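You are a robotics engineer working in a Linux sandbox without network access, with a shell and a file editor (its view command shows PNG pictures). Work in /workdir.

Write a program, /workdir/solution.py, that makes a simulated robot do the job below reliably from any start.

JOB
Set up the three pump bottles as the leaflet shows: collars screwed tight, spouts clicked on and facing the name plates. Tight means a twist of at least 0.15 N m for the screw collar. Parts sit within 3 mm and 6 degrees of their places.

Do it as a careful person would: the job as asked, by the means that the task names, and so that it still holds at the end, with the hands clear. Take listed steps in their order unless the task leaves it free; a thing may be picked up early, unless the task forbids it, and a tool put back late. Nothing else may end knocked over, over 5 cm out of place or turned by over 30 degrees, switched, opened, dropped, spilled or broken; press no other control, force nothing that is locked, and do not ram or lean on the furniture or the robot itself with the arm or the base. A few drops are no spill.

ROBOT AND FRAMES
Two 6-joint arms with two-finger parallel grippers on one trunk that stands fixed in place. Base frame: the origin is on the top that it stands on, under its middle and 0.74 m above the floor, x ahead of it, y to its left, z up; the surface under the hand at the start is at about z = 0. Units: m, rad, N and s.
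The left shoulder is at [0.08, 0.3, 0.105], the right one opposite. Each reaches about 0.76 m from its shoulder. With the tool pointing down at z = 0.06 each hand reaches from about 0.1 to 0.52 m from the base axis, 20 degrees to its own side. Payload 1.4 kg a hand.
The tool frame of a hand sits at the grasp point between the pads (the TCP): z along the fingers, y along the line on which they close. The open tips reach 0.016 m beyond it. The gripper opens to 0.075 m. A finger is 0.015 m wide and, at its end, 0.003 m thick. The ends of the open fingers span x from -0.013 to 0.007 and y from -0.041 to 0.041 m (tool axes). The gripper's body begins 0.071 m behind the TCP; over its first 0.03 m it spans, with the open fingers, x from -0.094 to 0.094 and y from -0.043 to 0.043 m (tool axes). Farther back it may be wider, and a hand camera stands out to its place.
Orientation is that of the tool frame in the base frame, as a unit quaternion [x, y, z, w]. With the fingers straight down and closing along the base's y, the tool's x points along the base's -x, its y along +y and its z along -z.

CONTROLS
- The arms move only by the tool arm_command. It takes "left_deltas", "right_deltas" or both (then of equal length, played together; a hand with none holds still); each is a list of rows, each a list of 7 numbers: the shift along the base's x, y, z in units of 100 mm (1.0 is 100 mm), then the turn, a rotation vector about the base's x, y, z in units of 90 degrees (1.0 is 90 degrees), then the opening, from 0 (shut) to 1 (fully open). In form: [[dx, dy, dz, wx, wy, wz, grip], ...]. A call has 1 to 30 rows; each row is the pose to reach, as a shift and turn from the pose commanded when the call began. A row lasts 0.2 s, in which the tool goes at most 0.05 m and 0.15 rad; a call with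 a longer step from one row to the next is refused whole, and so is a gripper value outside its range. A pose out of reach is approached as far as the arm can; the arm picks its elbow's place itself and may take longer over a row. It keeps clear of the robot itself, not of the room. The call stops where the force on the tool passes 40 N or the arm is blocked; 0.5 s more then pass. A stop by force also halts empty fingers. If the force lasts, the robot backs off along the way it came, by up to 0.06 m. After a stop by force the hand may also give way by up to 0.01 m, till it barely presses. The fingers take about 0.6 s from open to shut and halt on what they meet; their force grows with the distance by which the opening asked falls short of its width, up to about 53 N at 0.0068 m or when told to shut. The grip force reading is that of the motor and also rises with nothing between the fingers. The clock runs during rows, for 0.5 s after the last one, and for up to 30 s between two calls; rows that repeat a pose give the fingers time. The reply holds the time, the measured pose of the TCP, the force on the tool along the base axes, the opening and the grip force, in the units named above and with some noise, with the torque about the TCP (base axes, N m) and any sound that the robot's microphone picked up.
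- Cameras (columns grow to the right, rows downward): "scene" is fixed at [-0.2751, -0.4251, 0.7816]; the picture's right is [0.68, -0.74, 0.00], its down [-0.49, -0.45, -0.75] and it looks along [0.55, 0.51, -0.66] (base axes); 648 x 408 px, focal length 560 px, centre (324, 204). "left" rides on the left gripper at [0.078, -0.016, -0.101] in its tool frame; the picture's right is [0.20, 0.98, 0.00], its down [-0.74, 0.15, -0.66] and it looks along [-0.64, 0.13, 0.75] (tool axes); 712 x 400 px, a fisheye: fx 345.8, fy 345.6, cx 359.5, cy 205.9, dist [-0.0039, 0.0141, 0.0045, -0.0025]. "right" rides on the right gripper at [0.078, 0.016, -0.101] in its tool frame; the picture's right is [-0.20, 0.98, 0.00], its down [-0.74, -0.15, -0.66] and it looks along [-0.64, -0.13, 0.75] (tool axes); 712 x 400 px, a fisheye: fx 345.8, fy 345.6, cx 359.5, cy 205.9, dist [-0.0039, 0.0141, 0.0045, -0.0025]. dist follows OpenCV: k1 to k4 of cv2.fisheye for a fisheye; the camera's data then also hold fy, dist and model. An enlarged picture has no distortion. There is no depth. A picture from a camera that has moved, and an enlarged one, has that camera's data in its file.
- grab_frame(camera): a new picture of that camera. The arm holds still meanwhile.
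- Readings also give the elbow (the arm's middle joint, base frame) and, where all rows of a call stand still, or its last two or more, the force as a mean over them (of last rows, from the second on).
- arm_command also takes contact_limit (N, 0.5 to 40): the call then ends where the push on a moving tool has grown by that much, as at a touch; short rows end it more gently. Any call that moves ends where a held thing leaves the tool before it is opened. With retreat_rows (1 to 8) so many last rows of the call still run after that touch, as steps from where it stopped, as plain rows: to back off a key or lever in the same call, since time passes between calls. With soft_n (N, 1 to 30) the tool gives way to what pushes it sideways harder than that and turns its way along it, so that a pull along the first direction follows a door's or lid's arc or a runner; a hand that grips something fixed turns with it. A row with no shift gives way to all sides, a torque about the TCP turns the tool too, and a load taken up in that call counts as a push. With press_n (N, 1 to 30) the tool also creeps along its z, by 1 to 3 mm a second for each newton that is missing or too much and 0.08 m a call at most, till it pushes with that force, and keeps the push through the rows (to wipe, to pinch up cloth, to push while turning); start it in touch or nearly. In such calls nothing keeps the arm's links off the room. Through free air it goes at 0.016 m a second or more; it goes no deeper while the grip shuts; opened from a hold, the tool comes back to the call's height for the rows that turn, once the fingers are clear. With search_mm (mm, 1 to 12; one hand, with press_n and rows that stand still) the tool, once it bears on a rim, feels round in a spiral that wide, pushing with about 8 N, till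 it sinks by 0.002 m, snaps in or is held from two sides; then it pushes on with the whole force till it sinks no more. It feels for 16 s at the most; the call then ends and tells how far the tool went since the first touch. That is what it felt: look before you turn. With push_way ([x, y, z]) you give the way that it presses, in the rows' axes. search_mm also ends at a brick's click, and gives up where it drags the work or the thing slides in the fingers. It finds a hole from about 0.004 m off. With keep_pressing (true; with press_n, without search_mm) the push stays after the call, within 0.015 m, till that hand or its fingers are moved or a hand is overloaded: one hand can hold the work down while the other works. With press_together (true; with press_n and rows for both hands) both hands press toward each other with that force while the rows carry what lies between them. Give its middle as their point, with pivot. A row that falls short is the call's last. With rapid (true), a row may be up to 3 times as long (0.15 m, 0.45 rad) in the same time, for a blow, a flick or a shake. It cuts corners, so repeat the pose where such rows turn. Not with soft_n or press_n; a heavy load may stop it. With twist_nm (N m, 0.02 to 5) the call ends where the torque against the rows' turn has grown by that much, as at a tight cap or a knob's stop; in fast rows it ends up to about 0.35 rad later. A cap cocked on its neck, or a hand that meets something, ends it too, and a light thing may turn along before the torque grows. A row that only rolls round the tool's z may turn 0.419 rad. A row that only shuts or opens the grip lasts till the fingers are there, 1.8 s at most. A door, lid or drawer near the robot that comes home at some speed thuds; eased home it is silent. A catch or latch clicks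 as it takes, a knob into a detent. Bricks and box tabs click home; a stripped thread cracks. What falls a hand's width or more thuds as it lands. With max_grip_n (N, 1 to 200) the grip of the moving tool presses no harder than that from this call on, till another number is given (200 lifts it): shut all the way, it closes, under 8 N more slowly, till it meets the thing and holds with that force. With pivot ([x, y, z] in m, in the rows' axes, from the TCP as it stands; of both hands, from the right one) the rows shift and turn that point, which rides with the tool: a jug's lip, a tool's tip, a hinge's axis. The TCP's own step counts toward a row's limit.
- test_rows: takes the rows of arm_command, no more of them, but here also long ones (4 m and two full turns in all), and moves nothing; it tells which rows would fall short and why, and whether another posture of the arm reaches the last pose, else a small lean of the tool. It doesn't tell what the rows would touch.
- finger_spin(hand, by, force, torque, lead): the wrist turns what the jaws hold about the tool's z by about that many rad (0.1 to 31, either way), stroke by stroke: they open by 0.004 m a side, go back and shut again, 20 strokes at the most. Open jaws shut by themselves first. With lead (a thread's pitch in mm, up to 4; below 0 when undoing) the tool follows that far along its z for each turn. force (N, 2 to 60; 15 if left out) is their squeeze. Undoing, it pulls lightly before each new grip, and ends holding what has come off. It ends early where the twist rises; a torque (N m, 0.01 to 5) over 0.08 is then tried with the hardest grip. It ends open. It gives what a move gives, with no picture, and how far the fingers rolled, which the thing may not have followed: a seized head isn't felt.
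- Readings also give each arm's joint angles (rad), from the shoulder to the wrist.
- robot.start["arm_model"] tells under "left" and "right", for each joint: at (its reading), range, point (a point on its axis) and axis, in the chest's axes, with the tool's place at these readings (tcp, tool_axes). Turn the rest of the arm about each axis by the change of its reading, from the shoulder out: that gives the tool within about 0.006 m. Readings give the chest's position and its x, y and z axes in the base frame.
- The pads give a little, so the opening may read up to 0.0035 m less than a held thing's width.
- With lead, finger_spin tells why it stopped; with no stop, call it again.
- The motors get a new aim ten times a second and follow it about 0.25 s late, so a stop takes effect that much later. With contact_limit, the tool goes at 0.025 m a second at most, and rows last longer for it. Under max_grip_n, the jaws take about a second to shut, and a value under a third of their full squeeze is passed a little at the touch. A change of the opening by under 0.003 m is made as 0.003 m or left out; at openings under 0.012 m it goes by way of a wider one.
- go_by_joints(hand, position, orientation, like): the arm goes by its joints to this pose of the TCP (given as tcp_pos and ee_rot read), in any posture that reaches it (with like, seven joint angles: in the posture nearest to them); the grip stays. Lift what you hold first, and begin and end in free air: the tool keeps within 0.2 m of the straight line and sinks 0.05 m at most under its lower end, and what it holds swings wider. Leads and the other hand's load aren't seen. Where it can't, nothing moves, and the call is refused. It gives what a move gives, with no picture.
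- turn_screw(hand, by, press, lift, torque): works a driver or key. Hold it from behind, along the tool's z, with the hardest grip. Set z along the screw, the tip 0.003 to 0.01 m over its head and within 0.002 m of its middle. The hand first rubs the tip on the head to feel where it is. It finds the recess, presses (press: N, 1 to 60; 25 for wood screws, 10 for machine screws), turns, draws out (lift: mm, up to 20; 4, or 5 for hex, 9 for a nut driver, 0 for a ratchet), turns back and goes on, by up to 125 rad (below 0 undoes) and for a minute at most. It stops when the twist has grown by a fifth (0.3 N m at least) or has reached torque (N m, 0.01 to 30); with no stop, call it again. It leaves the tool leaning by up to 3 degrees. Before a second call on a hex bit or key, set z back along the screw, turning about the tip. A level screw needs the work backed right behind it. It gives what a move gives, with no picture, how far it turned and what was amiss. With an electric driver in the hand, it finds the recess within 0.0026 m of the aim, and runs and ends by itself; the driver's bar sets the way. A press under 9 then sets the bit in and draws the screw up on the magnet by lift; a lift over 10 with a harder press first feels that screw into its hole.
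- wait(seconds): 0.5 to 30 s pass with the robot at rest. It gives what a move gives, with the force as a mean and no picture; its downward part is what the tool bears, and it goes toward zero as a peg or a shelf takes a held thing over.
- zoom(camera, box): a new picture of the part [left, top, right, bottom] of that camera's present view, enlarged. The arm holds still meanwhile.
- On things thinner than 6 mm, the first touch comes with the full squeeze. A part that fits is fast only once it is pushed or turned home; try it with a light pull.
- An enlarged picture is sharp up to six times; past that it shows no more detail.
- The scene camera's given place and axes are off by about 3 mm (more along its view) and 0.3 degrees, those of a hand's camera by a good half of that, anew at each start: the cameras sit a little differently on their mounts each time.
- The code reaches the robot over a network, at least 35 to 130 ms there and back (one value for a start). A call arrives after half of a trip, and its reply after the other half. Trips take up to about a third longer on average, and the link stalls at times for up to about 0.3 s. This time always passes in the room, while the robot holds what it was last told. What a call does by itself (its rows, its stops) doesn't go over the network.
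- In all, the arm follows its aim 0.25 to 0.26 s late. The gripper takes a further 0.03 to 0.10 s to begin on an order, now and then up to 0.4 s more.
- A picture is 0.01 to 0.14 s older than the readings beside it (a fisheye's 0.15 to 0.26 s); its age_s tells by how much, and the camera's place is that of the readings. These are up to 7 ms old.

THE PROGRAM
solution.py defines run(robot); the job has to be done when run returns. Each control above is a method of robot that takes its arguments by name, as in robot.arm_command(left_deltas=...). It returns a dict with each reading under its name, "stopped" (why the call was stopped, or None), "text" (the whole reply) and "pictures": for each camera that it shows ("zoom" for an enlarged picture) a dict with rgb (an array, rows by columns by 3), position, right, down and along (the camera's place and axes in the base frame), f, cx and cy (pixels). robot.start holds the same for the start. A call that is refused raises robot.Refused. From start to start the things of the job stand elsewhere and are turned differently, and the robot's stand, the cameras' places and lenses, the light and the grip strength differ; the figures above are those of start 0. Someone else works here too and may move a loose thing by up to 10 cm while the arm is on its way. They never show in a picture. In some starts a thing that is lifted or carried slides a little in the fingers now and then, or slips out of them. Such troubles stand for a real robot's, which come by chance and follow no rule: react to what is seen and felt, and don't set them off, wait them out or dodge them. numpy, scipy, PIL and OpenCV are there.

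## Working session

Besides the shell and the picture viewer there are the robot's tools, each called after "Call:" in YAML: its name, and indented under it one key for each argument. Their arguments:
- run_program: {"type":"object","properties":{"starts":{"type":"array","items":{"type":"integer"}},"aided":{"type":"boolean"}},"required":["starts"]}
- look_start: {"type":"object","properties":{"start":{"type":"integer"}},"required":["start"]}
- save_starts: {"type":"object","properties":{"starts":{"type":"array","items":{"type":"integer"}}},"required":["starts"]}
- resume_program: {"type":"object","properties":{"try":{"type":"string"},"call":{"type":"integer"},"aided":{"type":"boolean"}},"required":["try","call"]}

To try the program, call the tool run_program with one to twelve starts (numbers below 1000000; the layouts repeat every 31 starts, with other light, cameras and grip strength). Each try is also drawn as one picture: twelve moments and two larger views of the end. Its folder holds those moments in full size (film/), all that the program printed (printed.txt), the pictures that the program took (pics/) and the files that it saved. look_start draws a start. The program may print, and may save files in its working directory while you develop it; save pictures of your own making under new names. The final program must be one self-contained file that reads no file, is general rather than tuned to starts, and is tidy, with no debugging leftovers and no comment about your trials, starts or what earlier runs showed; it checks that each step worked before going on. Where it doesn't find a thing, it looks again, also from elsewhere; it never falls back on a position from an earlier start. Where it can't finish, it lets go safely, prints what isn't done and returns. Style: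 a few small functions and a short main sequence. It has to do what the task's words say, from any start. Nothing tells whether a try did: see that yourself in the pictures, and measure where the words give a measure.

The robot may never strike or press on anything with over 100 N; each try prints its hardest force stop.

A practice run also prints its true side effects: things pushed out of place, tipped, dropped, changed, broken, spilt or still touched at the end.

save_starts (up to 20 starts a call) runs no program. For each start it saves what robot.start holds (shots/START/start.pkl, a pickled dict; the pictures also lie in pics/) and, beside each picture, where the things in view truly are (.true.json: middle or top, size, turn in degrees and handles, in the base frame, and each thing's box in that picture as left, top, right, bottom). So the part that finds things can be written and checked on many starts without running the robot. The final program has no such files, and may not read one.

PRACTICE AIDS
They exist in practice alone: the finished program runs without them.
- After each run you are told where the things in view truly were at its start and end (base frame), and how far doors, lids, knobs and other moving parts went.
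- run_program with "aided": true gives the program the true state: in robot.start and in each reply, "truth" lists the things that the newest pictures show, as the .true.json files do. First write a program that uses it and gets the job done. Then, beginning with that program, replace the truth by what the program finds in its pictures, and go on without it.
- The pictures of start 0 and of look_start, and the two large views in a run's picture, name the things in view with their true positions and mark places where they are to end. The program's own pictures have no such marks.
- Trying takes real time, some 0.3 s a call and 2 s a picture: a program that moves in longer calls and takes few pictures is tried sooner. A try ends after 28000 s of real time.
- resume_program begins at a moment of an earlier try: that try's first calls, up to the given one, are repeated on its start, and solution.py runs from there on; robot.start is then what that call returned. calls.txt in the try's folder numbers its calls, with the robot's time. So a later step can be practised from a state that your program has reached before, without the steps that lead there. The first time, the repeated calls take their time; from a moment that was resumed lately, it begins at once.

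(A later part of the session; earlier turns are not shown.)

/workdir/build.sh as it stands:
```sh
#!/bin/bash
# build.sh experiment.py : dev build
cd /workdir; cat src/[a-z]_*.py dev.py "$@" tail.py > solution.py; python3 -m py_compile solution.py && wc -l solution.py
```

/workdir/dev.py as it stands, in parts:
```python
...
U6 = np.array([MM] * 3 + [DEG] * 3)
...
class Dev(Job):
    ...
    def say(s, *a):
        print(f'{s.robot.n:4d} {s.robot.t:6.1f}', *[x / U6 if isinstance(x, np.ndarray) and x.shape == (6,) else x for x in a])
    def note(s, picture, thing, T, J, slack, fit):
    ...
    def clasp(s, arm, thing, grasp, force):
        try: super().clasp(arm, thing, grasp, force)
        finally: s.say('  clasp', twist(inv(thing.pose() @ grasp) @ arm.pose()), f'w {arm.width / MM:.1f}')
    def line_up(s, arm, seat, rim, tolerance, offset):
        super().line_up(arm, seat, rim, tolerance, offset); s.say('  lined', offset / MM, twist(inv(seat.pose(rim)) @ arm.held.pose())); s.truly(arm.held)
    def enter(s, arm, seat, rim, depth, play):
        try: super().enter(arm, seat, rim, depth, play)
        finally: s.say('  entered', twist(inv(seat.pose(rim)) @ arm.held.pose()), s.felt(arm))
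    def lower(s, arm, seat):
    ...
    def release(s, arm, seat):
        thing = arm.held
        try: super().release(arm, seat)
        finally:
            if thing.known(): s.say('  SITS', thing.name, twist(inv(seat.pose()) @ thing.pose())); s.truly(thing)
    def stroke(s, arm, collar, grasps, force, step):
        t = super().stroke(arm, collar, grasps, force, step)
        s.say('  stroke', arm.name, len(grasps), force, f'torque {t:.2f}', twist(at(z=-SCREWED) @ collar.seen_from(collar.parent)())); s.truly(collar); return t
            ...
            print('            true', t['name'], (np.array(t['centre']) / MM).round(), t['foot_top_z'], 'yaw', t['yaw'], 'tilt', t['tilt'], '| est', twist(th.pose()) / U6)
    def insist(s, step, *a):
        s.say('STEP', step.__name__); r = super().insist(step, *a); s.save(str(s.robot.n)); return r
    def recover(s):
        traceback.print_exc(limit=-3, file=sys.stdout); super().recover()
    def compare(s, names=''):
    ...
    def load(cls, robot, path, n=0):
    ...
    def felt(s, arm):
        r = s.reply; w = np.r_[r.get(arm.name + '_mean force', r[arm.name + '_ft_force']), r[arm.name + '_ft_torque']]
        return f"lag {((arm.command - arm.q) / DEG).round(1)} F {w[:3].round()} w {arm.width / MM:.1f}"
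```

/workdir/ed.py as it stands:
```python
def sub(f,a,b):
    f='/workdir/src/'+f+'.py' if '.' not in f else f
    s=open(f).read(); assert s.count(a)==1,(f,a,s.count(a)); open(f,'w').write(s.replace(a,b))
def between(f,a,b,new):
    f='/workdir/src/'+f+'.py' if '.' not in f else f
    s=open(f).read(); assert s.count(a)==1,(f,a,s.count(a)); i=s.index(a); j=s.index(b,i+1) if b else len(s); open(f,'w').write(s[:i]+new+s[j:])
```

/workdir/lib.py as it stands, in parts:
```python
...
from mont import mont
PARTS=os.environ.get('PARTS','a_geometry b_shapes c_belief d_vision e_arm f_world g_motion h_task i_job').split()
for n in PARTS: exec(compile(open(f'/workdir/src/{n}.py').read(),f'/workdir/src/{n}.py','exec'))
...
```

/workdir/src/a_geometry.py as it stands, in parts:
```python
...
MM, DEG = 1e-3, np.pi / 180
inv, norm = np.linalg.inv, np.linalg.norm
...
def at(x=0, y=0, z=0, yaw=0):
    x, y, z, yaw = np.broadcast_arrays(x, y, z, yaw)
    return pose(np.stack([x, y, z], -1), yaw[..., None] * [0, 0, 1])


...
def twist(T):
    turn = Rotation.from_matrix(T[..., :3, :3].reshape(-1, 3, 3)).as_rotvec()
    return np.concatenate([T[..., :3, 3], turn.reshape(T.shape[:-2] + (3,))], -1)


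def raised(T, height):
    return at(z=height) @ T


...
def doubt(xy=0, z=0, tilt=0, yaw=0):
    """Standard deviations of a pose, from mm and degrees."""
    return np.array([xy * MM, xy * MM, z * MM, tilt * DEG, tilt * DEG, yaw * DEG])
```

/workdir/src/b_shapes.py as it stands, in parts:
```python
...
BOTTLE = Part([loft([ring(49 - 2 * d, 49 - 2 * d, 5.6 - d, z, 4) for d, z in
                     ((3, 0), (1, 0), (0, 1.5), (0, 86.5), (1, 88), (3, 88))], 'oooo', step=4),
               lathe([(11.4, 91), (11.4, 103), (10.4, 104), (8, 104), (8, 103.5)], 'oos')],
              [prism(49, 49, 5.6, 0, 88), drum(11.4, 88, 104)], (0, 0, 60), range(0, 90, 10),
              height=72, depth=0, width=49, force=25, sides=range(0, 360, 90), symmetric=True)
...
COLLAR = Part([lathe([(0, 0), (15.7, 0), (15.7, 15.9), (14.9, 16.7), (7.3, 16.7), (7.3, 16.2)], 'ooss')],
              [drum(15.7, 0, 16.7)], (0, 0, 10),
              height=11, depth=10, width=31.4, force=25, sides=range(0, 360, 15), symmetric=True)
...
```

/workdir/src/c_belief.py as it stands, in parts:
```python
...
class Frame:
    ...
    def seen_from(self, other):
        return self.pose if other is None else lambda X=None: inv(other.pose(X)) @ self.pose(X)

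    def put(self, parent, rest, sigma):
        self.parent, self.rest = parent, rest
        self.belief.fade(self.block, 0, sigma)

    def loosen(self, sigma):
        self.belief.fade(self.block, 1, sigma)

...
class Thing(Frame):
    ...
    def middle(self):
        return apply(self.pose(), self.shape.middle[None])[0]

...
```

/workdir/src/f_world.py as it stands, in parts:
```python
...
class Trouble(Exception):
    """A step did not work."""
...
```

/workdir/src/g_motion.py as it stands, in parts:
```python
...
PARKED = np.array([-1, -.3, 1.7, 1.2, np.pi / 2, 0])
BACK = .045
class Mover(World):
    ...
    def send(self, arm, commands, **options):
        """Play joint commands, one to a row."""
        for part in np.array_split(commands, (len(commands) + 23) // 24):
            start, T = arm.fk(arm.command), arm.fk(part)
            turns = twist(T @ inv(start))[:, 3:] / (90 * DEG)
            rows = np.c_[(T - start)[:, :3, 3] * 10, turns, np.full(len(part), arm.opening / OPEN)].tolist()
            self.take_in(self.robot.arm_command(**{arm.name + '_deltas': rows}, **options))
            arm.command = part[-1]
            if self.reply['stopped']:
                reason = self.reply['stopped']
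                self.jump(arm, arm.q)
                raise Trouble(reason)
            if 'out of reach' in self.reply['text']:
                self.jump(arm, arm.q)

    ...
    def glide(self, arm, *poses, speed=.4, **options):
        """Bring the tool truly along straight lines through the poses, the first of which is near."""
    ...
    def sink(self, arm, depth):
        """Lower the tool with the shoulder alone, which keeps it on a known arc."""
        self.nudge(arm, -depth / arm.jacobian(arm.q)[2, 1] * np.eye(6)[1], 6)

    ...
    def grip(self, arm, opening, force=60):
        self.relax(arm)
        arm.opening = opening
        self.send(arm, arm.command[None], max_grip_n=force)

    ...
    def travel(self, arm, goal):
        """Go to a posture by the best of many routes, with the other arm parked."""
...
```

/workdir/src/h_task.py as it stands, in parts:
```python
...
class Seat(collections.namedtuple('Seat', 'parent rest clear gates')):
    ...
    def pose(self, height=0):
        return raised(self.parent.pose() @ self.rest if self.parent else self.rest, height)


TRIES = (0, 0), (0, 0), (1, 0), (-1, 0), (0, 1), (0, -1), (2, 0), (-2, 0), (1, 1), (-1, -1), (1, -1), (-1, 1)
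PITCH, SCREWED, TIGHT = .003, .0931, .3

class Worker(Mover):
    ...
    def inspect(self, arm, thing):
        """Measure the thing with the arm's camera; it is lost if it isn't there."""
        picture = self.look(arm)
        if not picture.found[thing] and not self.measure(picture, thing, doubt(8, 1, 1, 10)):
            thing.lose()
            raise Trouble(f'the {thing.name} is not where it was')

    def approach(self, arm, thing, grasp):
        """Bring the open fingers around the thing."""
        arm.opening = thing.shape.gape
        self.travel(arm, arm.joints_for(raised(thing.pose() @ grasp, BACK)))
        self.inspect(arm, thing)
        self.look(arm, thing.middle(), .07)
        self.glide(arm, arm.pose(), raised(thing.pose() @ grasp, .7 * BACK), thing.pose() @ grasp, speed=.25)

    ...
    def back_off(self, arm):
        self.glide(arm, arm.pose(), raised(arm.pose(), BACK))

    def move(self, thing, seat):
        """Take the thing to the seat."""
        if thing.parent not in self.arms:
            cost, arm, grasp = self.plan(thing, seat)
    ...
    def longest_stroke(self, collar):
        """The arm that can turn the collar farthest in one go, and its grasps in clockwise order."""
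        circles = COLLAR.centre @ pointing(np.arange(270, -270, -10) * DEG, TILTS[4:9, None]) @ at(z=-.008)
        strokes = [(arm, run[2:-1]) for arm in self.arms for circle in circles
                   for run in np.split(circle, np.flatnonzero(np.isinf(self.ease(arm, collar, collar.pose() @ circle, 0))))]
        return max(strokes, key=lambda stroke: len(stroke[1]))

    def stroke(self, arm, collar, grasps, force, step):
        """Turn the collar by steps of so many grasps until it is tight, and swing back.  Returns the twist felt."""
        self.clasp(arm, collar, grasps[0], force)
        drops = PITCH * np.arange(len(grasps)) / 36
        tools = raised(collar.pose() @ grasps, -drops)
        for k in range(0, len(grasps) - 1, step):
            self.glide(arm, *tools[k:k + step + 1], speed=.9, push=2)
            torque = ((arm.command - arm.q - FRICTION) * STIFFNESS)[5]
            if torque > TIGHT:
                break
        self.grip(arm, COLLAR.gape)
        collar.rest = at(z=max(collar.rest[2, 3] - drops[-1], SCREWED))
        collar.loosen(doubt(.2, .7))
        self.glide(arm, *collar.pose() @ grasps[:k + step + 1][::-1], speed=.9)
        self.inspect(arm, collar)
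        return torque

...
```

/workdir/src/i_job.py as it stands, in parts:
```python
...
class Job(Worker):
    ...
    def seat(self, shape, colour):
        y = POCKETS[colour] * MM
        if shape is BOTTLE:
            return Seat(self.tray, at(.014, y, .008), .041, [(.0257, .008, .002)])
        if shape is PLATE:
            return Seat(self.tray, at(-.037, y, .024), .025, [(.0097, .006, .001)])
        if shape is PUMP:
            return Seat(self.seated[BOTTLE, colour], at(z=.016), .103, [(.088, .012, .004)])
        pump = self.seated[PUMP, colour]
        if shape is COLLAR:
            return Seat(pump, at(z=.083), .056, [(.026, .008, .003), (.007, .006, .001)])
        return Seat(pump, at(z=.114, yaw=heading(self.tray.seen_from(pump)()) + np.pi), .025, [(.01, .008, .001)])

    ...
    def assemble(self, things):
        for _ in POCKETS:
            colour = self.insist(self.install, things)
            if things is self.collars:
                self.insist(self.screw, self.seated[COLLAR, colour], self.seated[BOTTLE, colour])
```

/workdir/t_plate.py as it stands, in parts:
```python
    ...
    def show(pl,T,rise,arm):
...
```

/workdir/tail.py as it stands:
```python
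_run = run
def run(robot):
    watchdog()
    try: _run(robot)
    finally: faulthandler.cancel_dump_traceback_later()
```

```bash
cd /workdir && python3 - <<'E'
from ed import *
sub('h_task',"PITCH, SCREWED, TIGHT = .003, .0931, .3","PITCH, SCREWED, TIGHT = .003, .0931, .23")
sub('h_task',"TILTS[4:9, None]) @ at(z=-.008)","TILTS[4:9, None]) @ at(z=-.007)")
between('h_task','    def stroke(self, arm, collar, grasps, force, step):',None,'''    def stroke(self, arm, collar, grasps):
        """Turn the collar through the grasps and swing back.  Returns how many it passed before it got tight."""
        self.clasp(arm, collar, grasps[0], 40)
        drops = PITCH * np.arange(len(grasps)) / 36
        tools = raised(collar.pose() @ grasps, -drops)
        try:
            self.glide(arm, *tools, speed=min(.9, len(grasps) / 15), push=2, twist_nm=TIGHT)
            passed = len(grasps)
        except Trouble as stop:
            if 'torque grew' not in str(stop):
                raise
            passed = norm(twist(inv(tools) @ arm.pose())[:, 3:], axis=1).argmin()
        self.grip(arm, COLLAR.gape)
        collar.rest = at(z=max(collar.rest[2, 3] - drops[:passed + 1][-1], SCREWED))
        collar.loosen(doubt(0, .4))
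        collar.parent.loosen(doubt(.5, 0, 0, 1.5))
        self.tray.loosen(doubt(.5, 0, 0, .3))
        self.glide(arm, arm.pose(), *collar.pose() @ grasps[:passed + 1][::-1], speed=.9)
        return passed

    def screw(self, collar, bottle):
        """Run the collar down in long strokes, then in short ones until a fresh grip can't turn it."""
        def gap():
            return collar.seen_from(bottle)()[2, 3] - SCREWED
        collar.put(bottle, at(z=SCREWED + gap()), doubt(.2, .5, .3))
        arm, grasps = self.longest_stroke(collar)
        if len(grasps) < 5:
            raise Trouble('the collar is out of reach')
        self.approach(arm, collar, grasps[0])
        stops = 0
        for _ in range(10 + 100 // len(grasps)):
            some = grasps[:max(6, int(gap() / PITCH * 36) - 4)]
            passed = self.stroke(arm, collar, some)
            stops = stops + 1 if passed < len(some) else 0
            if stops > 1 and passed < 4:
                self.inspect(arm, collar)
                if gap() < .0015:
                    return self.back_off(arm)
        raise Trouble('the collar does not get tight')
''')
sub('h_task','''        self.glide(arm, arm.pose(), raised(arm.pose(), BACK))
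''','''        try:
            self.glide(arm, arm.pose(), raised(arm.pose(), BACK))
        except Trouble:
            self.sink(arm, -BACK)
''')
sub('i_job','[(.088, .012, .004)]','[(.088, .007, .004)]')
sub('g_motion','(len(commands) + 23) // 24','(len(commands) + 29) // 30')
between('dev.py','    def stroke(s, arm, collar, grasps, force, step):','    def insist(','''    def stroke(s, arm, collar, grasps):
        t = super().stroke(arm, collar, grasps)
        s.say('  stroke', arm.name, len(grasps), 'passed', t, f'gap {(collar.seen_from(collar.parent)()[2, 3] - SCREWED) / MM:.1f}', s.truly(collar)); return t
    def truly(s, th):
        c = th.middle()
        ts = [t for t in s.robot.truth if th.name.split()[-1] in t['name']]
        if not ts: return ''
        t = min(ts, key=lambda t: norm(np.array(t['centre']) - c))
        return f"| TRUE {(np.array(t['centre']) / MM).round()} foot {t['foot_top_z'][0] * 1e3:.0f} yaw {t['yaw']:.0f} tilt {t['tilt']} est {(c / MM).round()[:2]}"
''')
sub('dev.py',"twist(inv(seat.pose(rim)) @ arm.held.pose())); s.truly(arm.held)","twist(inv(seat.pose(rim)) @ arm.held.pose()), s.truly(arm.held))")
sub('dev.py',"twist(inv(seat.pose(rim)) @ arm.held.pose()), s.felt(arm))","twist(inv(seat.pose(rim)) @ arm.held.pose()), s.truly(arm.held))")
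sub('dev.py',"twist(inv(seat.pose()) @ thing.pose())); s.truly(thing)","twist(inv(seat.pose()) @ thing.pose()), s.truly(thing))")
sub('dev.py',"x / U6 if isinstance","(x / U6).round(1) if isinstance")
sub('dev.py',"traceback.print_exc(limit=-3, file=sys.stdout); super().recover()","print('   at', [f'{f.name}:{f.lineno}' for f in traceback.extract_tb(sys.exc_info()[2])]); super().recover()")
E
cat > x12.py <<'E'
def run(robot):
    w = Dev.load(robot, '/workdir/runs/022_start7/ck_239.pkl', 239)
    try:
        w.insist(w.screw, w.seated[COLLAR, 'blue'], w.seated[BOTTLE, 'blue'])
        for _ in range(2):
            colour = w.insist(w.install, w.collars); w.insist(w.screw, w.seated[COLLAR, colour], w.seated[BOTTLE, colour])
        for things in w.spouts, w.plates:
            w.assemble(things)
        for arm in w.arms: w.travel(arm, PARKED)
    except Exception:
        traceback.print_exc(file=sys.stdout)
    print('\n' * 40)
E
./build.sh x12.py
cat > show.sh <<'E'
#!/bin/bash
# show.sh run [from] [count]
grep -v '   look\|identify\|CHECKPOINT\|^$' /workdir/runs/$1/printed.txt | sed 's/  */ /g; s/; the commanded pose is now the measured one//' | cut -c1-190 | awk -v a=${2:-0} '$1+0>=a{p=1} p' | head -${3:-150}
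E
chmod +x show.sh
```

```text
1466 solution.py
```

Call:
resume_program:
  try: "022_start7"
  call: 239
  aided: true

```text
start 7: the program ran to its end; ended at 3076 s after 1685 calls; force stops 0; side effects: none; picture: runs/024_start7/film.png
truly, at the start (base frame, m): blue square bottle middle [0.175, -0.174, 0.052], turned 12.0 degrees; white pump middle [0.42, 0.214, 0.072], turned 93.0 degrees; blue name plate middle [0.361, 0.139, 0.024], turned -87.0 degrees; cream square bottle middle [0.451, -0.023, 0.052], turned 163.0 degrees; white pump middle [0.358, 0.211, 0.072], turned 93.0 degrees; cream name plate middle [0.299, 0.136, 0.024], turned -87.0 degrees; red square bottle middle [0.289, -0.33, 0.052], turned 94.0 degrees; white pump middle [0.296, 0.208, 0.072], turned 93.0 degrees; red name plate middle [0.423, 0.142, 0.024], turned -87.0 degrees; screw collar middle [0.131, -0.015, 0.008], turned 103.0 degrees; pump spout middle [0.158, 0.184, 0.011], turned 120.0 degrees; screw collar middle [0.127, 0.062, 0.008], turned -85.0 degrees; pump spout middle [0.235, -0.08, 0.011], turned 124.0 degrees; screw collar middle [0.487, 0.118, 0.008], turned -75.0 degrees; pump spout middle [0.352, -0.238, 0.011], turned 23.0 degrees; medium hair roller middle [0.363, 0.311, 0.031], turned 90.0 degrees
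truly, at the end (base frame, m): blue square bottle middle [0.354, 0.035, 0.06], turned -2.0 degrees; white pump middle [0.354, -0.115, 0.086], turned 39.0 degrees; blue name plate middle [0.303, 0.035, 0.038], turned -91.0 degrees; cream square bottle middle [0.354, -0.039, 0.06], turned 179.0 degrees; cream name plate middle [0.304, -0.04, 0.038], turned -90.0 degrees; red square bottle middle [0.354, -0.115, 0.06], turned 178.0 degrees; white pump middle [0.353, 0.034, 0.086], turned 85.0 degrees; red name plate middle [0.303, -0.114, 0.038], turned -90.0 degrees; screw collar middle [0.354, -0.039, 0.109], turned 110.0 degrees; pump spout middle [0.339, 0.035, 0.149], turned -94.0 degrees; screw collar middle [0.354, 0.035, 0.109], turned -79.0 degrees; pump spout middle [0.339, -0.04, 0.149], turned -90.0 degrees; screw collar middle [0.354, -0.115, 0.109], turned -155.0 degrees; pump spout middle [0.34, -0.116, 0.149], turned -90.0 degrees; large hair roller middle [0.235, 0.445, 0.031], turned 90.0 degrees; toy duck middle [0.21, -0.52, 0.021], turned -60.0 degrees
 co93 sp89
1841   look l z [-0.1  0.2  0.7  0.  -0.  -0. ] fi91 fi100 tr92 bo93 bo96 pu67 pu83 co76 co58 sp25! sp54 na85 na98
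1848   look l z [ 0.   0.1 -0.5  0.   0.  -0. ] fi92 fi99 tr94 bo100 bo79 pu81 pu79 co76 co70 sp26! sp56 na91 na96
1855   look l z [-0.2 -0.1  0.3 -0.1 -0.   0. ] fi92 fi100 tr95 bo100 bo87 pu81 pu83 co80 co65 sp30! sp69 na93 na98
1861 2978.8   lined [ 0. -1.] [-1.4  2.4  3.   1.6  1.9 -3.1] | TRUE [ 302. -117.   54.] foot 37 yaw -91 tilt 3 est [ 303. -103.]
1864   look l z [-0.1 -0.5 -0.5 -0.  -0.1  0. ] fi92 fi98 tr92 bo97 bo86 pu67 co84 co88 sp24! sp71 na91 na100
1866   look s z  co93 sp89
1867   look l z [0.1 0.6 0.6 0.  0.  0. ] fi93 fi99 tr93 bo100 bo93 pu76 co85 co61 sp29! sp61 na80 na100
1874   look l z [-0.2  0.1 -0.3  0.  -0.  -0. ] fi93 fi99 tr94 bo100 bo83 pu69 pu76 co85 co67 sp24! sp81 na91 na96
1881   look l z [-0.2 -0.1 -0.2  0.   0.   0.1] fi92 fi100 tr92 bo100 bo80 pu73 co85 co76 sp19! sp73 na89 na98
1887 3017.3   lined [2. 0.] [-4.7  0.1  3.4  0.3  3.  -2.8] | TRUE [ 299. -115.   52.] foot 36 yaw -94 tilt 1 est [ 300. -105.]
1890   look l z [-0.2 -0.   0.  -0.1 -0.   0.1] fi89 fi99 tr92 bo100 bo86 pu69 pu77 co88 co67 sp22! sp75 na87 na100
1892   look s z  co93 sp87
1893   look l z [ 0.1 -0.1  0.3  0.  -0.  -0. ] fi92 fi100 tr93 bo100 bo83 pu76 co89 co67 sp30! sp60 na84 na98
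1900   look l z [-0.1  0.1 -0.2  0.1  0.  -0.1] fi92 fi100 tr96 bo90 bo79 pu58 pu77 co94 co56 sp31! sp65 na86 na93
1907   look l z [ 0.3 -0.1 -0.1 -0.   0.   0.1] fi91 fi98 tr93 bo94 bo82 pu87 pu83 co94 co63 sp28! sp56 na86 na100
1913 3055.2   lined [-2.  0.] [-0.8 -0.3  2.7 -0.4  1.1 -0.8] | TRUE [ 301. -115.   51.] foot 35 yaw -92 tilt 2 est [ 303. -105.]
1916   look l z [-0.6 -0.2 -0.9 -0.  -0.1  0. ] fi91 fi100 tr91 bo74 bo84 pu75 pu72 co87 co53 sp31! sp92 na85 na100
1916 3059.6   entered [-0.5  0.7 -3.9  0.6  1.1 -0.5] | TRUE [ 302. -114.   44.] foot 28 yaw -91 tilt 3 est [ 304. -104.]
1918   look l z [-0.3 -0.3  0.2 -0.   0.   0. ] fi91 fi100 tr37? bo79 bo62 pu41? pu64 co83 co50 sp12? na37! na100
1918 3062.3   lowered [ 1.2  0.7 -0.3  0.3  0.9 -0.6] lag [ 0.7  1.   0.6 -0.4  1.6  1.8] F [-1. -2.  4.] w 43.7
1922   look l w [ 1.3 -0.7 -0.9 -0.1 -0.  -0.1] tr77 fi88 fi96 tr98 ra96 bo95 bo93 bo72 pu91 pu58 co97 co35! co80 sp70 sp77 na75 na77 na67
1922 3067.5   SITS name plate [-0.3  0.4 -1.6  0.1  0.  -0.2] | TRUE [ 303. -114.   38.] foot 22 yaw -90 tilt 0 est [ 303. -105.]
1922 3067.5 CHECKPOINT 1922
```

```bash
cd /workdir && ./show.sh 024_start7 | grep -v clasp
```

```text
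 239 0.0 STEP screw
 252 398.1 stroke left 14 passed 14 gap 4.6 | TRUE [354. 35. 115.] foot 107 yaw -65 tilt 0 est [352. 40.]
 262 419.7 stroke left 14 passed 14 gap 3.7 | TRUE [353. 35. 114.] foot 105 yaw 164 tilt 0 est [351. 40.]
 271 441.9 stroke left 14 passed 14 gap 2.7 | TRUE [354. 35. 113.] foot 104 yaw 35 tilt 0 est [351. 40.]
 284 468.5 stroke left 14 passed 14 gap 1.6 | TRUE [354. 35. 112.] foot 103 yaw -95 tilt 0 est [352. 40.]
 292 488.2 stroke left 14 passed 14 gap 0.6 | TRUE [354. 35. 110.] foot 102 yaw 136 tilt 0 est [352. 40.]
 301 507.7 stroke left 6 passed 6 gap 0.1 | TRUE [354. 35. 109.] foot 101 yaw 6 tilt 0 est [352. 40.]
 310 524.1 stroke left 6 passed 6 gap -0.2 | TRUE [354. 35. 109.] foot 101 yaw -44 tilt 0 est [351. 40.]
 327 552.8 stroke left 6 passed 6 gap -0.2 | TRUE [354. 35. 109.] foot 100 yaw -78 tilt 0 est [352. 40.]
 335 568.0 stroke left 6 passed 6 gap -0.0 | TRUE [354. 35. 109.] foot 100 yaw -79 tilt 0 est [352. 40.]
 343 584.6 stroke left 6 passed 6 gap 0.0 | TRUE [354. 35. 109.] foot 100 yaw -80 tilt 0 est [352. 40.]
 [349 arm_command] stopped in row 7 (left hand): the torque grew by the amount asked
 352 598.0 stroke left 6 passed 1 gap 0.0 | TRUE [354. 35. 109.] foot 100 yaw -80 tilt 0 est [351. 40.]
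 [364 arm_command] stopped in row 6 (left hand): the torque grew by the amount asked
 367 619.5 stroke left 6 passed 1 gap -0.0 | TRUE [354. 35. 109.] foot 100 yaw -81 tilt 0 est [352. 40.]
 369 622.6 STEP install
 369 622.6 PICK collar [130. -11. -0.] left tilt 20 cpu 31
 386 649.8 lined [0. 0.] [-0.2 -0.4 1.7 0.4 0.1 -1.1] | TRUE [354. -40. 143.] foot 135 yaw 119 tilt 0 est [353. -34.]
 389 655.0 entered [-0.9 -0.6 -4.6 1. 0.7 -1.4] | TRUE [353. -41. 137.] foot 128 yaw 119 tilt 1 est [352. -35.]
 395 662.2 lined [0. 0.] [ 0.2 -0.1 1.8 0.2 0.2 1.4] | TRUE [354. -39. 124.] foot 116 yaw 121 tilt 1 est [353. -34.]
 398 667.4 entered [ 0.2 0.5 -3.5 1. 0.7 1.5] | TRUE [354. -39. 119.] foot 110 yaw 121 tilt 0 est [353. -33.]
 400 670.2 lowered [ 0. 0.5 -0.5 0.8 0.3 -0.7] lag [ 0.4 -1.6 1.8 -1.7 -0.6 -0.7] F [ 7. -8. 5.] w 30.7
 404 675.7 SITS collar [ 0.1 0.3 -0.5 0.1 0.1 0. ] | TRUE [354. -39. 115.] foot 107 yaw 120 tilt 0 est [353. -33.]
 404 675.7 STEP screw
 436 741.2 stroke right 14 passed 14 gap 4.9 | TRUE [354. -39. 115.] foot 107 yaw 120 tilt 0 est [353. -34.]
 445 764.8 stroke right 14 passed 14 gap 3.4 | TRUE [354. -40. 114.] foot 105 yaw -11 tilt 0 est [353. -35.]
 451 781.3 stroke right 14 passed 14 gap 2.1 | TRUE [354. -40. 113.] foot 104 yaw -141 tilt 0 est [353. -35.]
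 457 798.0 stroke right 14 passed 14 gap 1.1 | TRUE [354. -40. 112.] foot 103 yaw 89 tilt 0 est [353. -35.]
 465 816.7 stroke right 9 passed 9 gap 0.4 | TRUE [354. -40. 110.] foot 102 yaw -42 tilt 0 est [353. -35.]
 473 831.9 stroke right 6 passed 6 gap 0.1 | TRUE [354. -40. 110.] foot 101 yaw -122 tilt 0 est [352. -35.]
 479 844.3 stroke right 6 passed 6 gap -0.4 | TRUE [354. -40. 109.] foot 101 yaw -173 tilt 0 est [352. -35.]
 [482 arm_command] stopped in row 12 (right hand): the torque grew by the amount asked
 485 854.4 stroke right 6 passed 3 gap -0.6 | TRUE [354. -40. 109.] foot 101 yaw 137 tilt 0 est [352. -35.]
 494 872.1 stroke right 6 passed 6 gap -0.6 | TRUE [354. -40. 109.] foot 100 yaw 110 tilt 0 est [353. -35.]
 [497 arm_command] stopped in row 4 (right hand): the torque grew by the amount asked
 500 880.6 stroke right 6 passed 0 gap -0.6 | TRUE [354. -40. 109.] foot 100 yaw 108 tilt 0 est [353. -35.]
 [503 arm_command] stopped in row 5 (right hand): the torque grew by the amount asked
 506 889.0 stroke right 6 passed 1 gap -0.6 | TRUE [354. -40. 109.] foot 100 yaw 108 tilt 0 est [352. -35.]
 508 892.1 STEP install
 508 892.1 PICK collar [485. 124. 0.] left tilt 30 cpu 63
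 560 975.1 lined [0. 0.] [ 0.4 0.4 -3. -0.7 1.3 0.4] | TRUE [ 354. -115. 135.] foot 127 yaw -147 tilt 1 est [ 353. -110.]
 562 977.3 entered [ 0.6 0.4 -15.6 -1.5 2.8 0.8] | TRUE [ 355. -117. 125.] foot 116 yaw -147 tilt 2 est [ 353. -110.]
 585 1011.3 lined [0. 0.] [ 1.4 0.4 -1. 0.6 4.1 0.2] | TRUE [ 354. -116. 119.] foot 109 yaw -147 tilt 4 est [ 354. -111.]
 588 1015.7 entered [ 2.1 0. -3.3 0.3 7.4 -0.1] | TRUE [ 355. -118. 119.] foot 108 yaw -147 tilt 7 est [ 354. -113.]
 600 1032.0 lowered [ 2.5 0.1 5.4 0.4 -0.2 -0.1] lag [-0.5 -1.5 2.6 -2.2 -0.8 0.9] F [ 3. -5. 4.] w 31.3
Trouble: the collar does not go down
 at ['insist:1336', 'install:1315', 'move:1229', 'lower:1404', 'lower:1193']
 629 1073.5 lined [0. 0.] [-0.2 0.5 -3.3 -0.4 1.4 1. ] | TRUE [ 354. -115. 137.] foot 128 yaw -144 tilt 1 est [ 353. -109.]
 631 1075.7 entered [ 0.1 1.1 -14.8 -0.9 2.8 0.9] | TRUE [ 354. -115. 127.] foot 118 yaw -145 tilt 2 est [ 354. -110.]
 654 1109.2 lined [0. 0.] [-0.1 0. -2. 1.4 1.4 0.5] | TRUE [ 353. -115. 120.] foot 111 yaw -145 tilt 1 est [ 353. -109.]
 656 1111.3 entered [ 0.3 -0.6 -7.2 0.6 0.7 0.4] | TRUE [ 353. -116. 115.] foot 107 yaw -146 tilt 1 est [ 352. -110.]
 656 1111.3 lowered [ 0.4 -0.6 -0.2 0.6 0.7 0.4] lag [-0.2 0.5 1.6 -1.7 0.2 -0.5] F [-2. 4. 1.] w 31.3
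 660 1116.6 SITS collar [ 0.1 0.2 0. -0.3 0.3 0.2] | TRUE [ 354. -116. 115.] foot 107 yaw -146 tilt 0 est [ 353. -109.]
 660 1116.6 STEP screw
 673 1153.2 stroke right 15 passed 15 gap 4.0 | TRUE [ 354. -116. 115.] foot 107 yaw -146 tilt 0 est [ 354. -110.]
 682 1172.8 stroke right 15 passed 15 gap 3.8 | TRUE [ 354. -115. 114.] foot 105 yaw 74 tilt 0 est [ 354. -110.]
 688 1190.1 stroke right 15 passed 15 gap 2.8 | TRUE [ 354. -115. 112.] foot 104 yaw -66 tilt 0 est [ 354. -110.]
 694 1207.3 stroke right 15 passed 15 gap 1.7 | TRUE [ 354. -115. 111.] foot 103 yaw 153 tilt 0 est [ 354. -110.]
 700 1224.1 stroke right 15 passed 15 gap 0.8 | TRUE [ 354. -115. 110.] foot 102 yaw 14 tilt 0 est [ 354. -110.]
 [703 arm_command] stopped in row 10 (right hand): the torque grew by the amount asked
 706 1234.2 stroke right 6 passed 2 gap 0.7 | TRUE [ 354. -115. 109.] foot 101 yaw -128 tilt 0 est [ 354. -110.]
 [711 arm_command] stopped in row 8 (right hand): the torque grew by the amount asked
 714 1246.2 stroke right 6 passed 2 gap 0.6 | TRUE [ 354. -115. 109.] foot 100 yaw -153 tilt 0 est [ 354. -110.]
 716 1249.3 STEP install
 716 1249.3 PICK spout [ 348. -220. 0.] right tilt 20 cpu 96
 736 1278.1 lined [0. 0.] [ 0.8 0.2 4.1 0.6 -0.6 1.8] | TRUE [ 338. -115. 163.] foot 151 yaw -89 tilt 1 est [ 353. -109.]
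 739 1283.1 entered [-0.4 -0.2 -8.4 1.4 -2.1 1.3] | TRUE [ 340. -115. 151.] foot 139 yaw -90 tilt 2 est [ 355. -108.]
 740 1285.6 press 10 lag [-0. 2.2 1.9 2.1 -0.2 -0. ] F [0. 1. 9.] w 24.8
 741 1287.4 press 15 lag [-0. 3.3 2.9 3.4 -0.3 -0.2] F [ 1. 1. 15.] w 24.8
 [742 arm_command] heard: snap
 742 1289.2 press 20 lag [-0.1 4.5 3.8 4.5 -0.5 -0.1] F [-1. -1. 18.] w 24.5
 746 1293.7 SITS spout [-1. 0.5 -0.1 -0.1 -0.5 0.2] | TRUE [ 340. -116. 149.] foot 138 yaw -90 tilt 0 est [ 355. -109.]
 746 1293.7 STEP install
 746 1293.7 PICK spout [142. 180. 0.] left tilt 30 cpu 105
 787 1363.0 lined [0. 0.] [ 2.3 0.6 2.8 0.5 -0.9 -1.1] | TRUE [336. 35. 162.] foot 151 yaw -92 tilt 0 est [349. 41.]
 813 1401.3 lined [0. 0.] [ 1.4 0.7 0.8 -0.1 -1.7 -1.6] | TRUE [337. 33. 160.] foot 149 yaw -91 tilt 1 est [350. 41.]
 815 1403.5 entered [-1.5 0.5 -9.1 -1.3 -1.8 -1.6] | TRUE [340. 34. 151.] foot 139 yaw -92 tilt 2 est [353. 41.]
 816 1406.0 press 10 lag [ 0.3 2.4 2.1 3.6 -0.9 0.4] F [-4. 4. 4.] w 24.5
 817 1407.8 press 15 lag [ 0.1 3.5 3.6 5.1 -1.8 0.7] F [-4. 3. 11.] w 24.5
 [818 arm_command] heard: snap
 818 1409.6 press 20 lag [ 0.1 4.9 4.7 6.9 -2.5 0.4] F [-3. -0. 17.] w 24.5
 822 1414.6 SITS spout [-0.6 0.2 -0.3 0.1 -0.3 -1.7] | TRUE [339. 35. 149.] foot 138 yaw -94 tilt 0 est [352. 41.]
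 822 1414.6 STEP install
 822 1414.6 PICK spout [223. -83. 0.] right tilt 0 cpu 129
 837 1455.6 lowered [-1.2 2.1 -0.4 0.4 0.2 -0.2] lag [ 0.3 0.9 0.8 -1.2 0.9 0.3] F [ 2. -1. 5.] w 24.5
 840 1459.2 SITS spout [-0.1 0.1 -0.2 -0. 0. 0.1] | TRUE [ 151. -136. 11.] foot 0 yaw -151 tilt 0 est [ 159. -144.]
 840 1459.2 PICK spout [ 159. -144. -0.] right tilt 20 cpu 133
 861 1491.5 lined [0. 0.] [ 0.4 -0.2 3.4 -0.1 -0.3 0. ] | TRUE [339. -39. 162.] foot 150 yaw -90 tilt 1 est [352. -32.]
 867 1500.0 lined [0. 0.] [-0.3 0.2 2.7 0.3 -0.3 -0.3] | TRUE [339. -40. 161.] foot 149 yaw -90 tilt 1 est [353. -32.]
 876 1513.0 lined [1. 0.] [ 1.9 1.1 3.3 0.3 -0.3 -0.2] | TRUE [337. -41. 162.] foot 150 yaw -90 tilt 1 est [351. -33.]
 878 1516.0 entered [-0.1 -0.2 -6.2 1.2 -0.9 0.1] | TRUE [339. -39. 153.] foot 141 yaw -90 tilt 1 est [353. -31.]
 879 1518.8 press 10 lag [-0. 2.2 1.8 2.7 0.1 -0.3] F [0. 0. 7.] w 24.5
 880 1520.6 press 15 lag [-0. 3.9 2.8 4.1 0.3 -0.1] F [ 1. 0. 14.] w 24.5
 [881 arm_command] heard: snap
 881 1522.4 press 20 lag [ 0.1 5.1 3.9 5.3 0.3 -0.2] F [ 1. 1. 19.] w 24.5
 885 1526.9 SITS spout [-0.8 -0.2 -0.1 -0. -0.2 -0.2] | TRUE [339. -40. 149.] foot 138 yaw -90 tilt 0 est [353. -32.]
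 885 1526.9 STEP install
 885 1526.9 PICK name plate [298. 143. 8.] left tilt 42 cpu 146
 925 1590.9 lined [0. 0.] [ 0. -3. 4. -0. 2.8 -0.8] | TRUE [301. -39. 52.] foot 36 yaw -93 tilt 2 est [304. -36.]
 951 1629.6 lined [0. 0.] [-0.6 -3.3 4.5 -0.8 1.3 -0.1] | TRUE [302. -44. 54.] foot 38 yaw -91 tilt 1 est [302. -36.]
 977 1668.4 lined [1. 0.] [-2.5 0.3 4.1 0.3 1.9 -1.1] | TRUE [300. -40. 53.] foot 37 yaw -93 tilt 1 est [301. -33.]
1003 1707.0 lined [-1. 0.] [ 0.7 0.6 5.1 1. 2.3 -1.8] | TRUE [304. -40. 54.] foot 38 yaw -93 tilt 2 est [304. -32.]
1006 1711.4 entered [ 0.6 1.2 -5.7 3.1 3.5 -1.4] | TRUE [304. -40. 44.] foot 27 yaw -91 tilt 5 est [304. -33.]
1008 1714.5 lowered [ 1.9 0.3 -1.7 0.3 1.3 -1. ] lag [ 0.9 -1.1 0.8 -0.2 1.9 2.7] F [ 2. -7. 1.] w 44.0
1012 1719.7 SITS name plate [ 0.7 -0.3 -1.7 -0.1 -0.2 -0.5] | TRUE [304. -40. 38.] foot 22 yaw -90 tilt 5 est [303. -33.]
1012 1719.7 STEP install
1012 1719.7 PICK name plate [358. 147. 8.] left tilt 42 cpu 165
1068 1804.0 lined [0. 0.] [-1.7 -0.2 3.4 0.2 2.8 -0.1] | TRUE [301. 34. 51.] foot 35 yaw -91 tilt 1 est [299. 42.]
1071 1808.3 entered [-1.6 1. -6.3 1.4 5.5 0.4] | TRUE [303. 35. 43.] foot 27 yaw -91 tilt 2 est [300. 43.]
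1073 1811.5 lowered [-1. 0.2 -1.9 0.3 2.4 -0.4] lag [ 1.1 -1.1 1.3 -1.4 2.5 1.4] F [ 1. -6. 2.] w 43.4
1077 1817.0 SITS name plate [-0.9 0.5 -1.6 0.2 0. -1.3] | TRUE [303. 35. 38.] foot 22 yaw -91 tilt 0 est [299. 43.]
1077 1817.0 STEP install
```

```bash
cd /workdir && ./show.sh 024_start7 1077 | cut -c1-170 | head -90
```

```text
1077 1817.0 SITS name plate [-0.9 0.5 -1.6 0.2 0. -1.3] | TRUE [303. 35. 38.] foot 22 yaw -91 tilt 0 est [299. 43.]
1077 1817.0 STEP install
1077 1817.0 PICK name plate [419. 152. 8.] left tilt 42 cpu 176
1104 1858.9 clasp [ 0.3 -1.1 1.3 0.9 0.7 0.8] w 44.3
1115 1874.0 lined [0. 0.] [ 0.6 -1.1 5.3 -0.1 2. -0.7] | TRUE [ 304. -116. 55.] foot 38 yaw -92 tilt 2 est [ 305. -108.]
1141 1913.3 lined [0. 0.] [-0.6 -4.3 4.4 -1.2 1.6 -0.6] | TRUE [ 301. -114. 53.] foot 37 yaw -92 tilt 4 est [ 304. -110.]
1167 1951.9 lined [1. 0.] [-3.2 0.4 3.3 0.1 1.8 -0.9] | TRUE [ 299. -115. 52.] foot 36 yaw -92 tilt 5 est [ 301. -106.]
1193 1990.7 lined [-1. 0.] [-0. -2.8 3.5 0.7 1.2 -1. ] | TRUE [ 302. -118. 53.] foot 37 yaw -92 tilt 6 est [ 304. -109.]
1219 2029.1 lined [0. 1.] [-1.8 -0.7 4.3 0.6 1.5 -2.2] | TRUE [ 301. -116. 53.] foot 36 yaw -93 tilt 6 est [ 303. -107.]
1245 2067.7 lined [ 0. -1.] [ 0.1 1.2 3.3 0.1 2. -1.1] | TRUE [ 301. -114. 52.] foot 36 yaw -92 tilt 5 est [ 305. -105.]
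1271 2106.5 lined [2. 0.] [-3. 0.4 4.2 0.8 2.7 -1.9] | TRUE [ 299. -115. 52.] foot 36 yaw -93 tilt 4 est [ 302. -106.]
1279 2116.6 lined [-2. 0.] [ 2.4 -0.6 2.2 0.6 1.3 -1.1] | TRUE [ 304. -116. 52.] foot 35 yaw -92 tilt 6 est [ 307. -107.]
1305 2156.0 lined [1. 1.] [-3. -1.4 3.7 0.5 1.9 -1.3] | TRUE [ 299. -117. 54.] foot 37 yaw -92 tilt 5 est [ 302. -108.]
1331 2194.7 lined [-1. -1.] [-0.7 1.7 3.2 0.1 0.7 -0.4] | TRUE [ 302. -114. 53.] foot 37 yaw -92 tilt 6 est [ 303. -104.]
1357 2233.3 lined [ 1. -1.] [-0.9 1.3 4.2 1.7 2.5 -1.9] | TRUE [ 302. -114. 54.] foot 37 yaw -93 tilt 4 est [ 304. -105.]
1383 2272.2 lined [-1. 1.] [-0.7 -1.1 2.8 0.3 1.5 -1.8] | TRUE [ 302. -116. 52.] foot 35 yaw -93 tilt 5 est [ 304. -107.]
1386 2276.6 entered [-0.7 -0.6 -0.4 0.8 1.4 -1.6] | TRUE [ 302. -116. 49.] foot 32 yaw -92 tilt 5 est [ 304. -107.]
Trouble: the name plate does not go in
 at ['insist:1336', 'install:1315', 'move:1225', 'enter:1401', 'enter:1183']
1415 2318.8 lined [0. 0.] [-2.4 -0.1 2.4 1.1 2.4 -2.3] | TRUE [ 300. -116. 52.] foot 35 yaw -94 tilt 3 est [ 302. -106.]
1441 2358.1 lined [0. 0.] [-0.6 -2.1 4.7 -0.7 1.7 -1.4] | TRUE [ 301. -118. 53.] foot 37 yaw -93 tilt 4 est [ 304. -108.]
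1467 2396.5 lined [1. 0.] [-2.7 0.7 3. -0.2 1.5 -1.7] | TRUE [ 300. -116. 53.] foot 36 yaw -93 tilt 5 est [ 302. -105.]
1493 2435.1 lined [-1. 0.] [-0.5 -3.8 4.5 -1.6 1.8 -0.7] | TRUE [ 303. -119. 54.] foot 37 yaw -92 tilt 4 est [ 304. -109.]
1519 2473.9 lined [0. 1.] [-1.5 -1.9 2.4 0.3 1.7 -1.4] | TRUE [ 301. -117. 52.] foot 36 yaw -92 tilt 4 est [ 303. -107.]
1545 2512.9 lined [ 0. -1.] [-1.5 1.3 3.1 0.6 1.2 -0.8] | TRUE [ 301. -114. 52.] foot 36 yaw -92 tilt 5 est [ 303. -104.]
1571 2551.2 lined [2. 0.] [-2.3 -3.1 3.9 -1.2 3.4 -1.9] | TRUE [ 298. -114. 52.] foot 35 yaw -92 tilt 2 est [ 303. -108.]
1597 2589.6 lined [-2. 0.] [-0.3 -0.6 3.9 -0.3 0.3 -1.5] | TRUE [ 302. -115. 53.] foot 36 yaw -92 tilt 5 est [ 304. -106.]
1623 2627.7 lined [1. 1.] [-2.5 -0.2 3.7 0.7 1.8 -2.4] | TRUE [ 300. -116. 52.] foot 36 yaw -93 tilt 3 est [ 302. -106.]
1649 2666.3 lined [-1. -1.] [-1. 1.8 2.9 0.6 1.5 -1.8] | TRUE [ 302. -116. 52.] foot 36 yaw -92 tilt 4 est [ 303. -104.]
1675 2704.7 lined [ 1. -1.] [-3. -3.1 4.1 -1.7 2. -1.1] | TRUE [ 300. -118. 53.] foot 37 yaw -91 tilt 3 est [ 302. -108.]
1701 2743.1 lined [-1. 1.] [-1.1 -2.2 2.8 -0.3 0.5 -1.7] | TRUE [ 302. -117. 51.] foot 35 yaw -92 tilt 4 est [ 303. -107.]
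1704 2747.5 entered [-0.7 -2.1 0.8 0.4 0.2 -1.9] | TRUE [ 302. -117. 50.] foot 34 yaw -92 tilt 5 est [ 303. -107.]
Trouble: the name plate does not go in
 at ['insist:1336', 'install:1315', 'move:1225', 'enter:1401', 'enter:1183']
1733 2789.7 lined [0. 0.] [-2.7 0.3 2.3 -0.2 2.1 -1. ] | TRUE [ 300. -115. 52.] foot 35 yaw -91 tilt 2 est [ 302. -105.]
1759 2828.4 lined [0. 0.] [-1.3 -4.6 4.1 -1.2 1.4 -0.5] | TRUE [ 302. -120. 53.] foot 36 yaw -91 tilt 3 est [ 303. -109.]
1785 2867.1 lined [1. 0.] [-3.1 -1.1 1.9 1.2 2.3 -1.7] | TRUE [ 300. -116. 51.] foot 35 yaw -92 tilt 2 est [ 302. -107.]
1809 2902.1 lined [-1. 0.] [-0.7 -0.8 3.1 1. 0.9 -2.3] | TRUE [ 302. -116. 54.] foot 37 yaw -93 tilt 4 est [ 304. -106.]
1835 2940.5 lined [0. 1.] [-1.6 -0.3 2.7 1.2 2. -3.2] | TRUE [ 302. -119. 52.] foot 35 yaw -91 tilt 3 est [ 303. -106.]
1861 2978.8 lined [ 0. -1.] [-1.4 2.4 3. 1.6 1.9 -3.1] | TRUE [ 302. -117. 54.] foot 37 yaw -91 tilt 3 est [ 303. -103.]
1887 3017.3 lined [2. 0.] [-4.7 0.1 3.4 0.3 3. -2.8] | TRUE [ 299. -115. 52.] foot 36 yaw -94 tilt 1 est [ 300. -105.]
1913 3055.2 lined [-2. 0.] [-0.8 -0.3 2.7 -0.4 1.1 -0.8] | TRUE [ 301. -115. 51.] foot 35 yaw -92 tilt 2 est [ 303. -105.]
1916 3059.6 entered [-0.5 0.7 -3.9 0.6 1.1 -0.5] | TRUE [ 302. -114. 44.] foot 28 yaw -91 tilt 3 est [ 304. -104.]
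1918 3062.3 lowered [ 1.2 0.7 -0.3 0.3 0.9 -0.6] lag [ 0.7 1. 0.6 -0.4 1.6 1.8] F [-1. -2. 4.] w 43.7
1922 3067.5 SITS name plate [-0.3 0.4 -1.6 0.1 0. -0.2] | TRUE [ 303. -114. 38.] foot 22 yaw -90 tilt 0 est [ 303. -105.]
```

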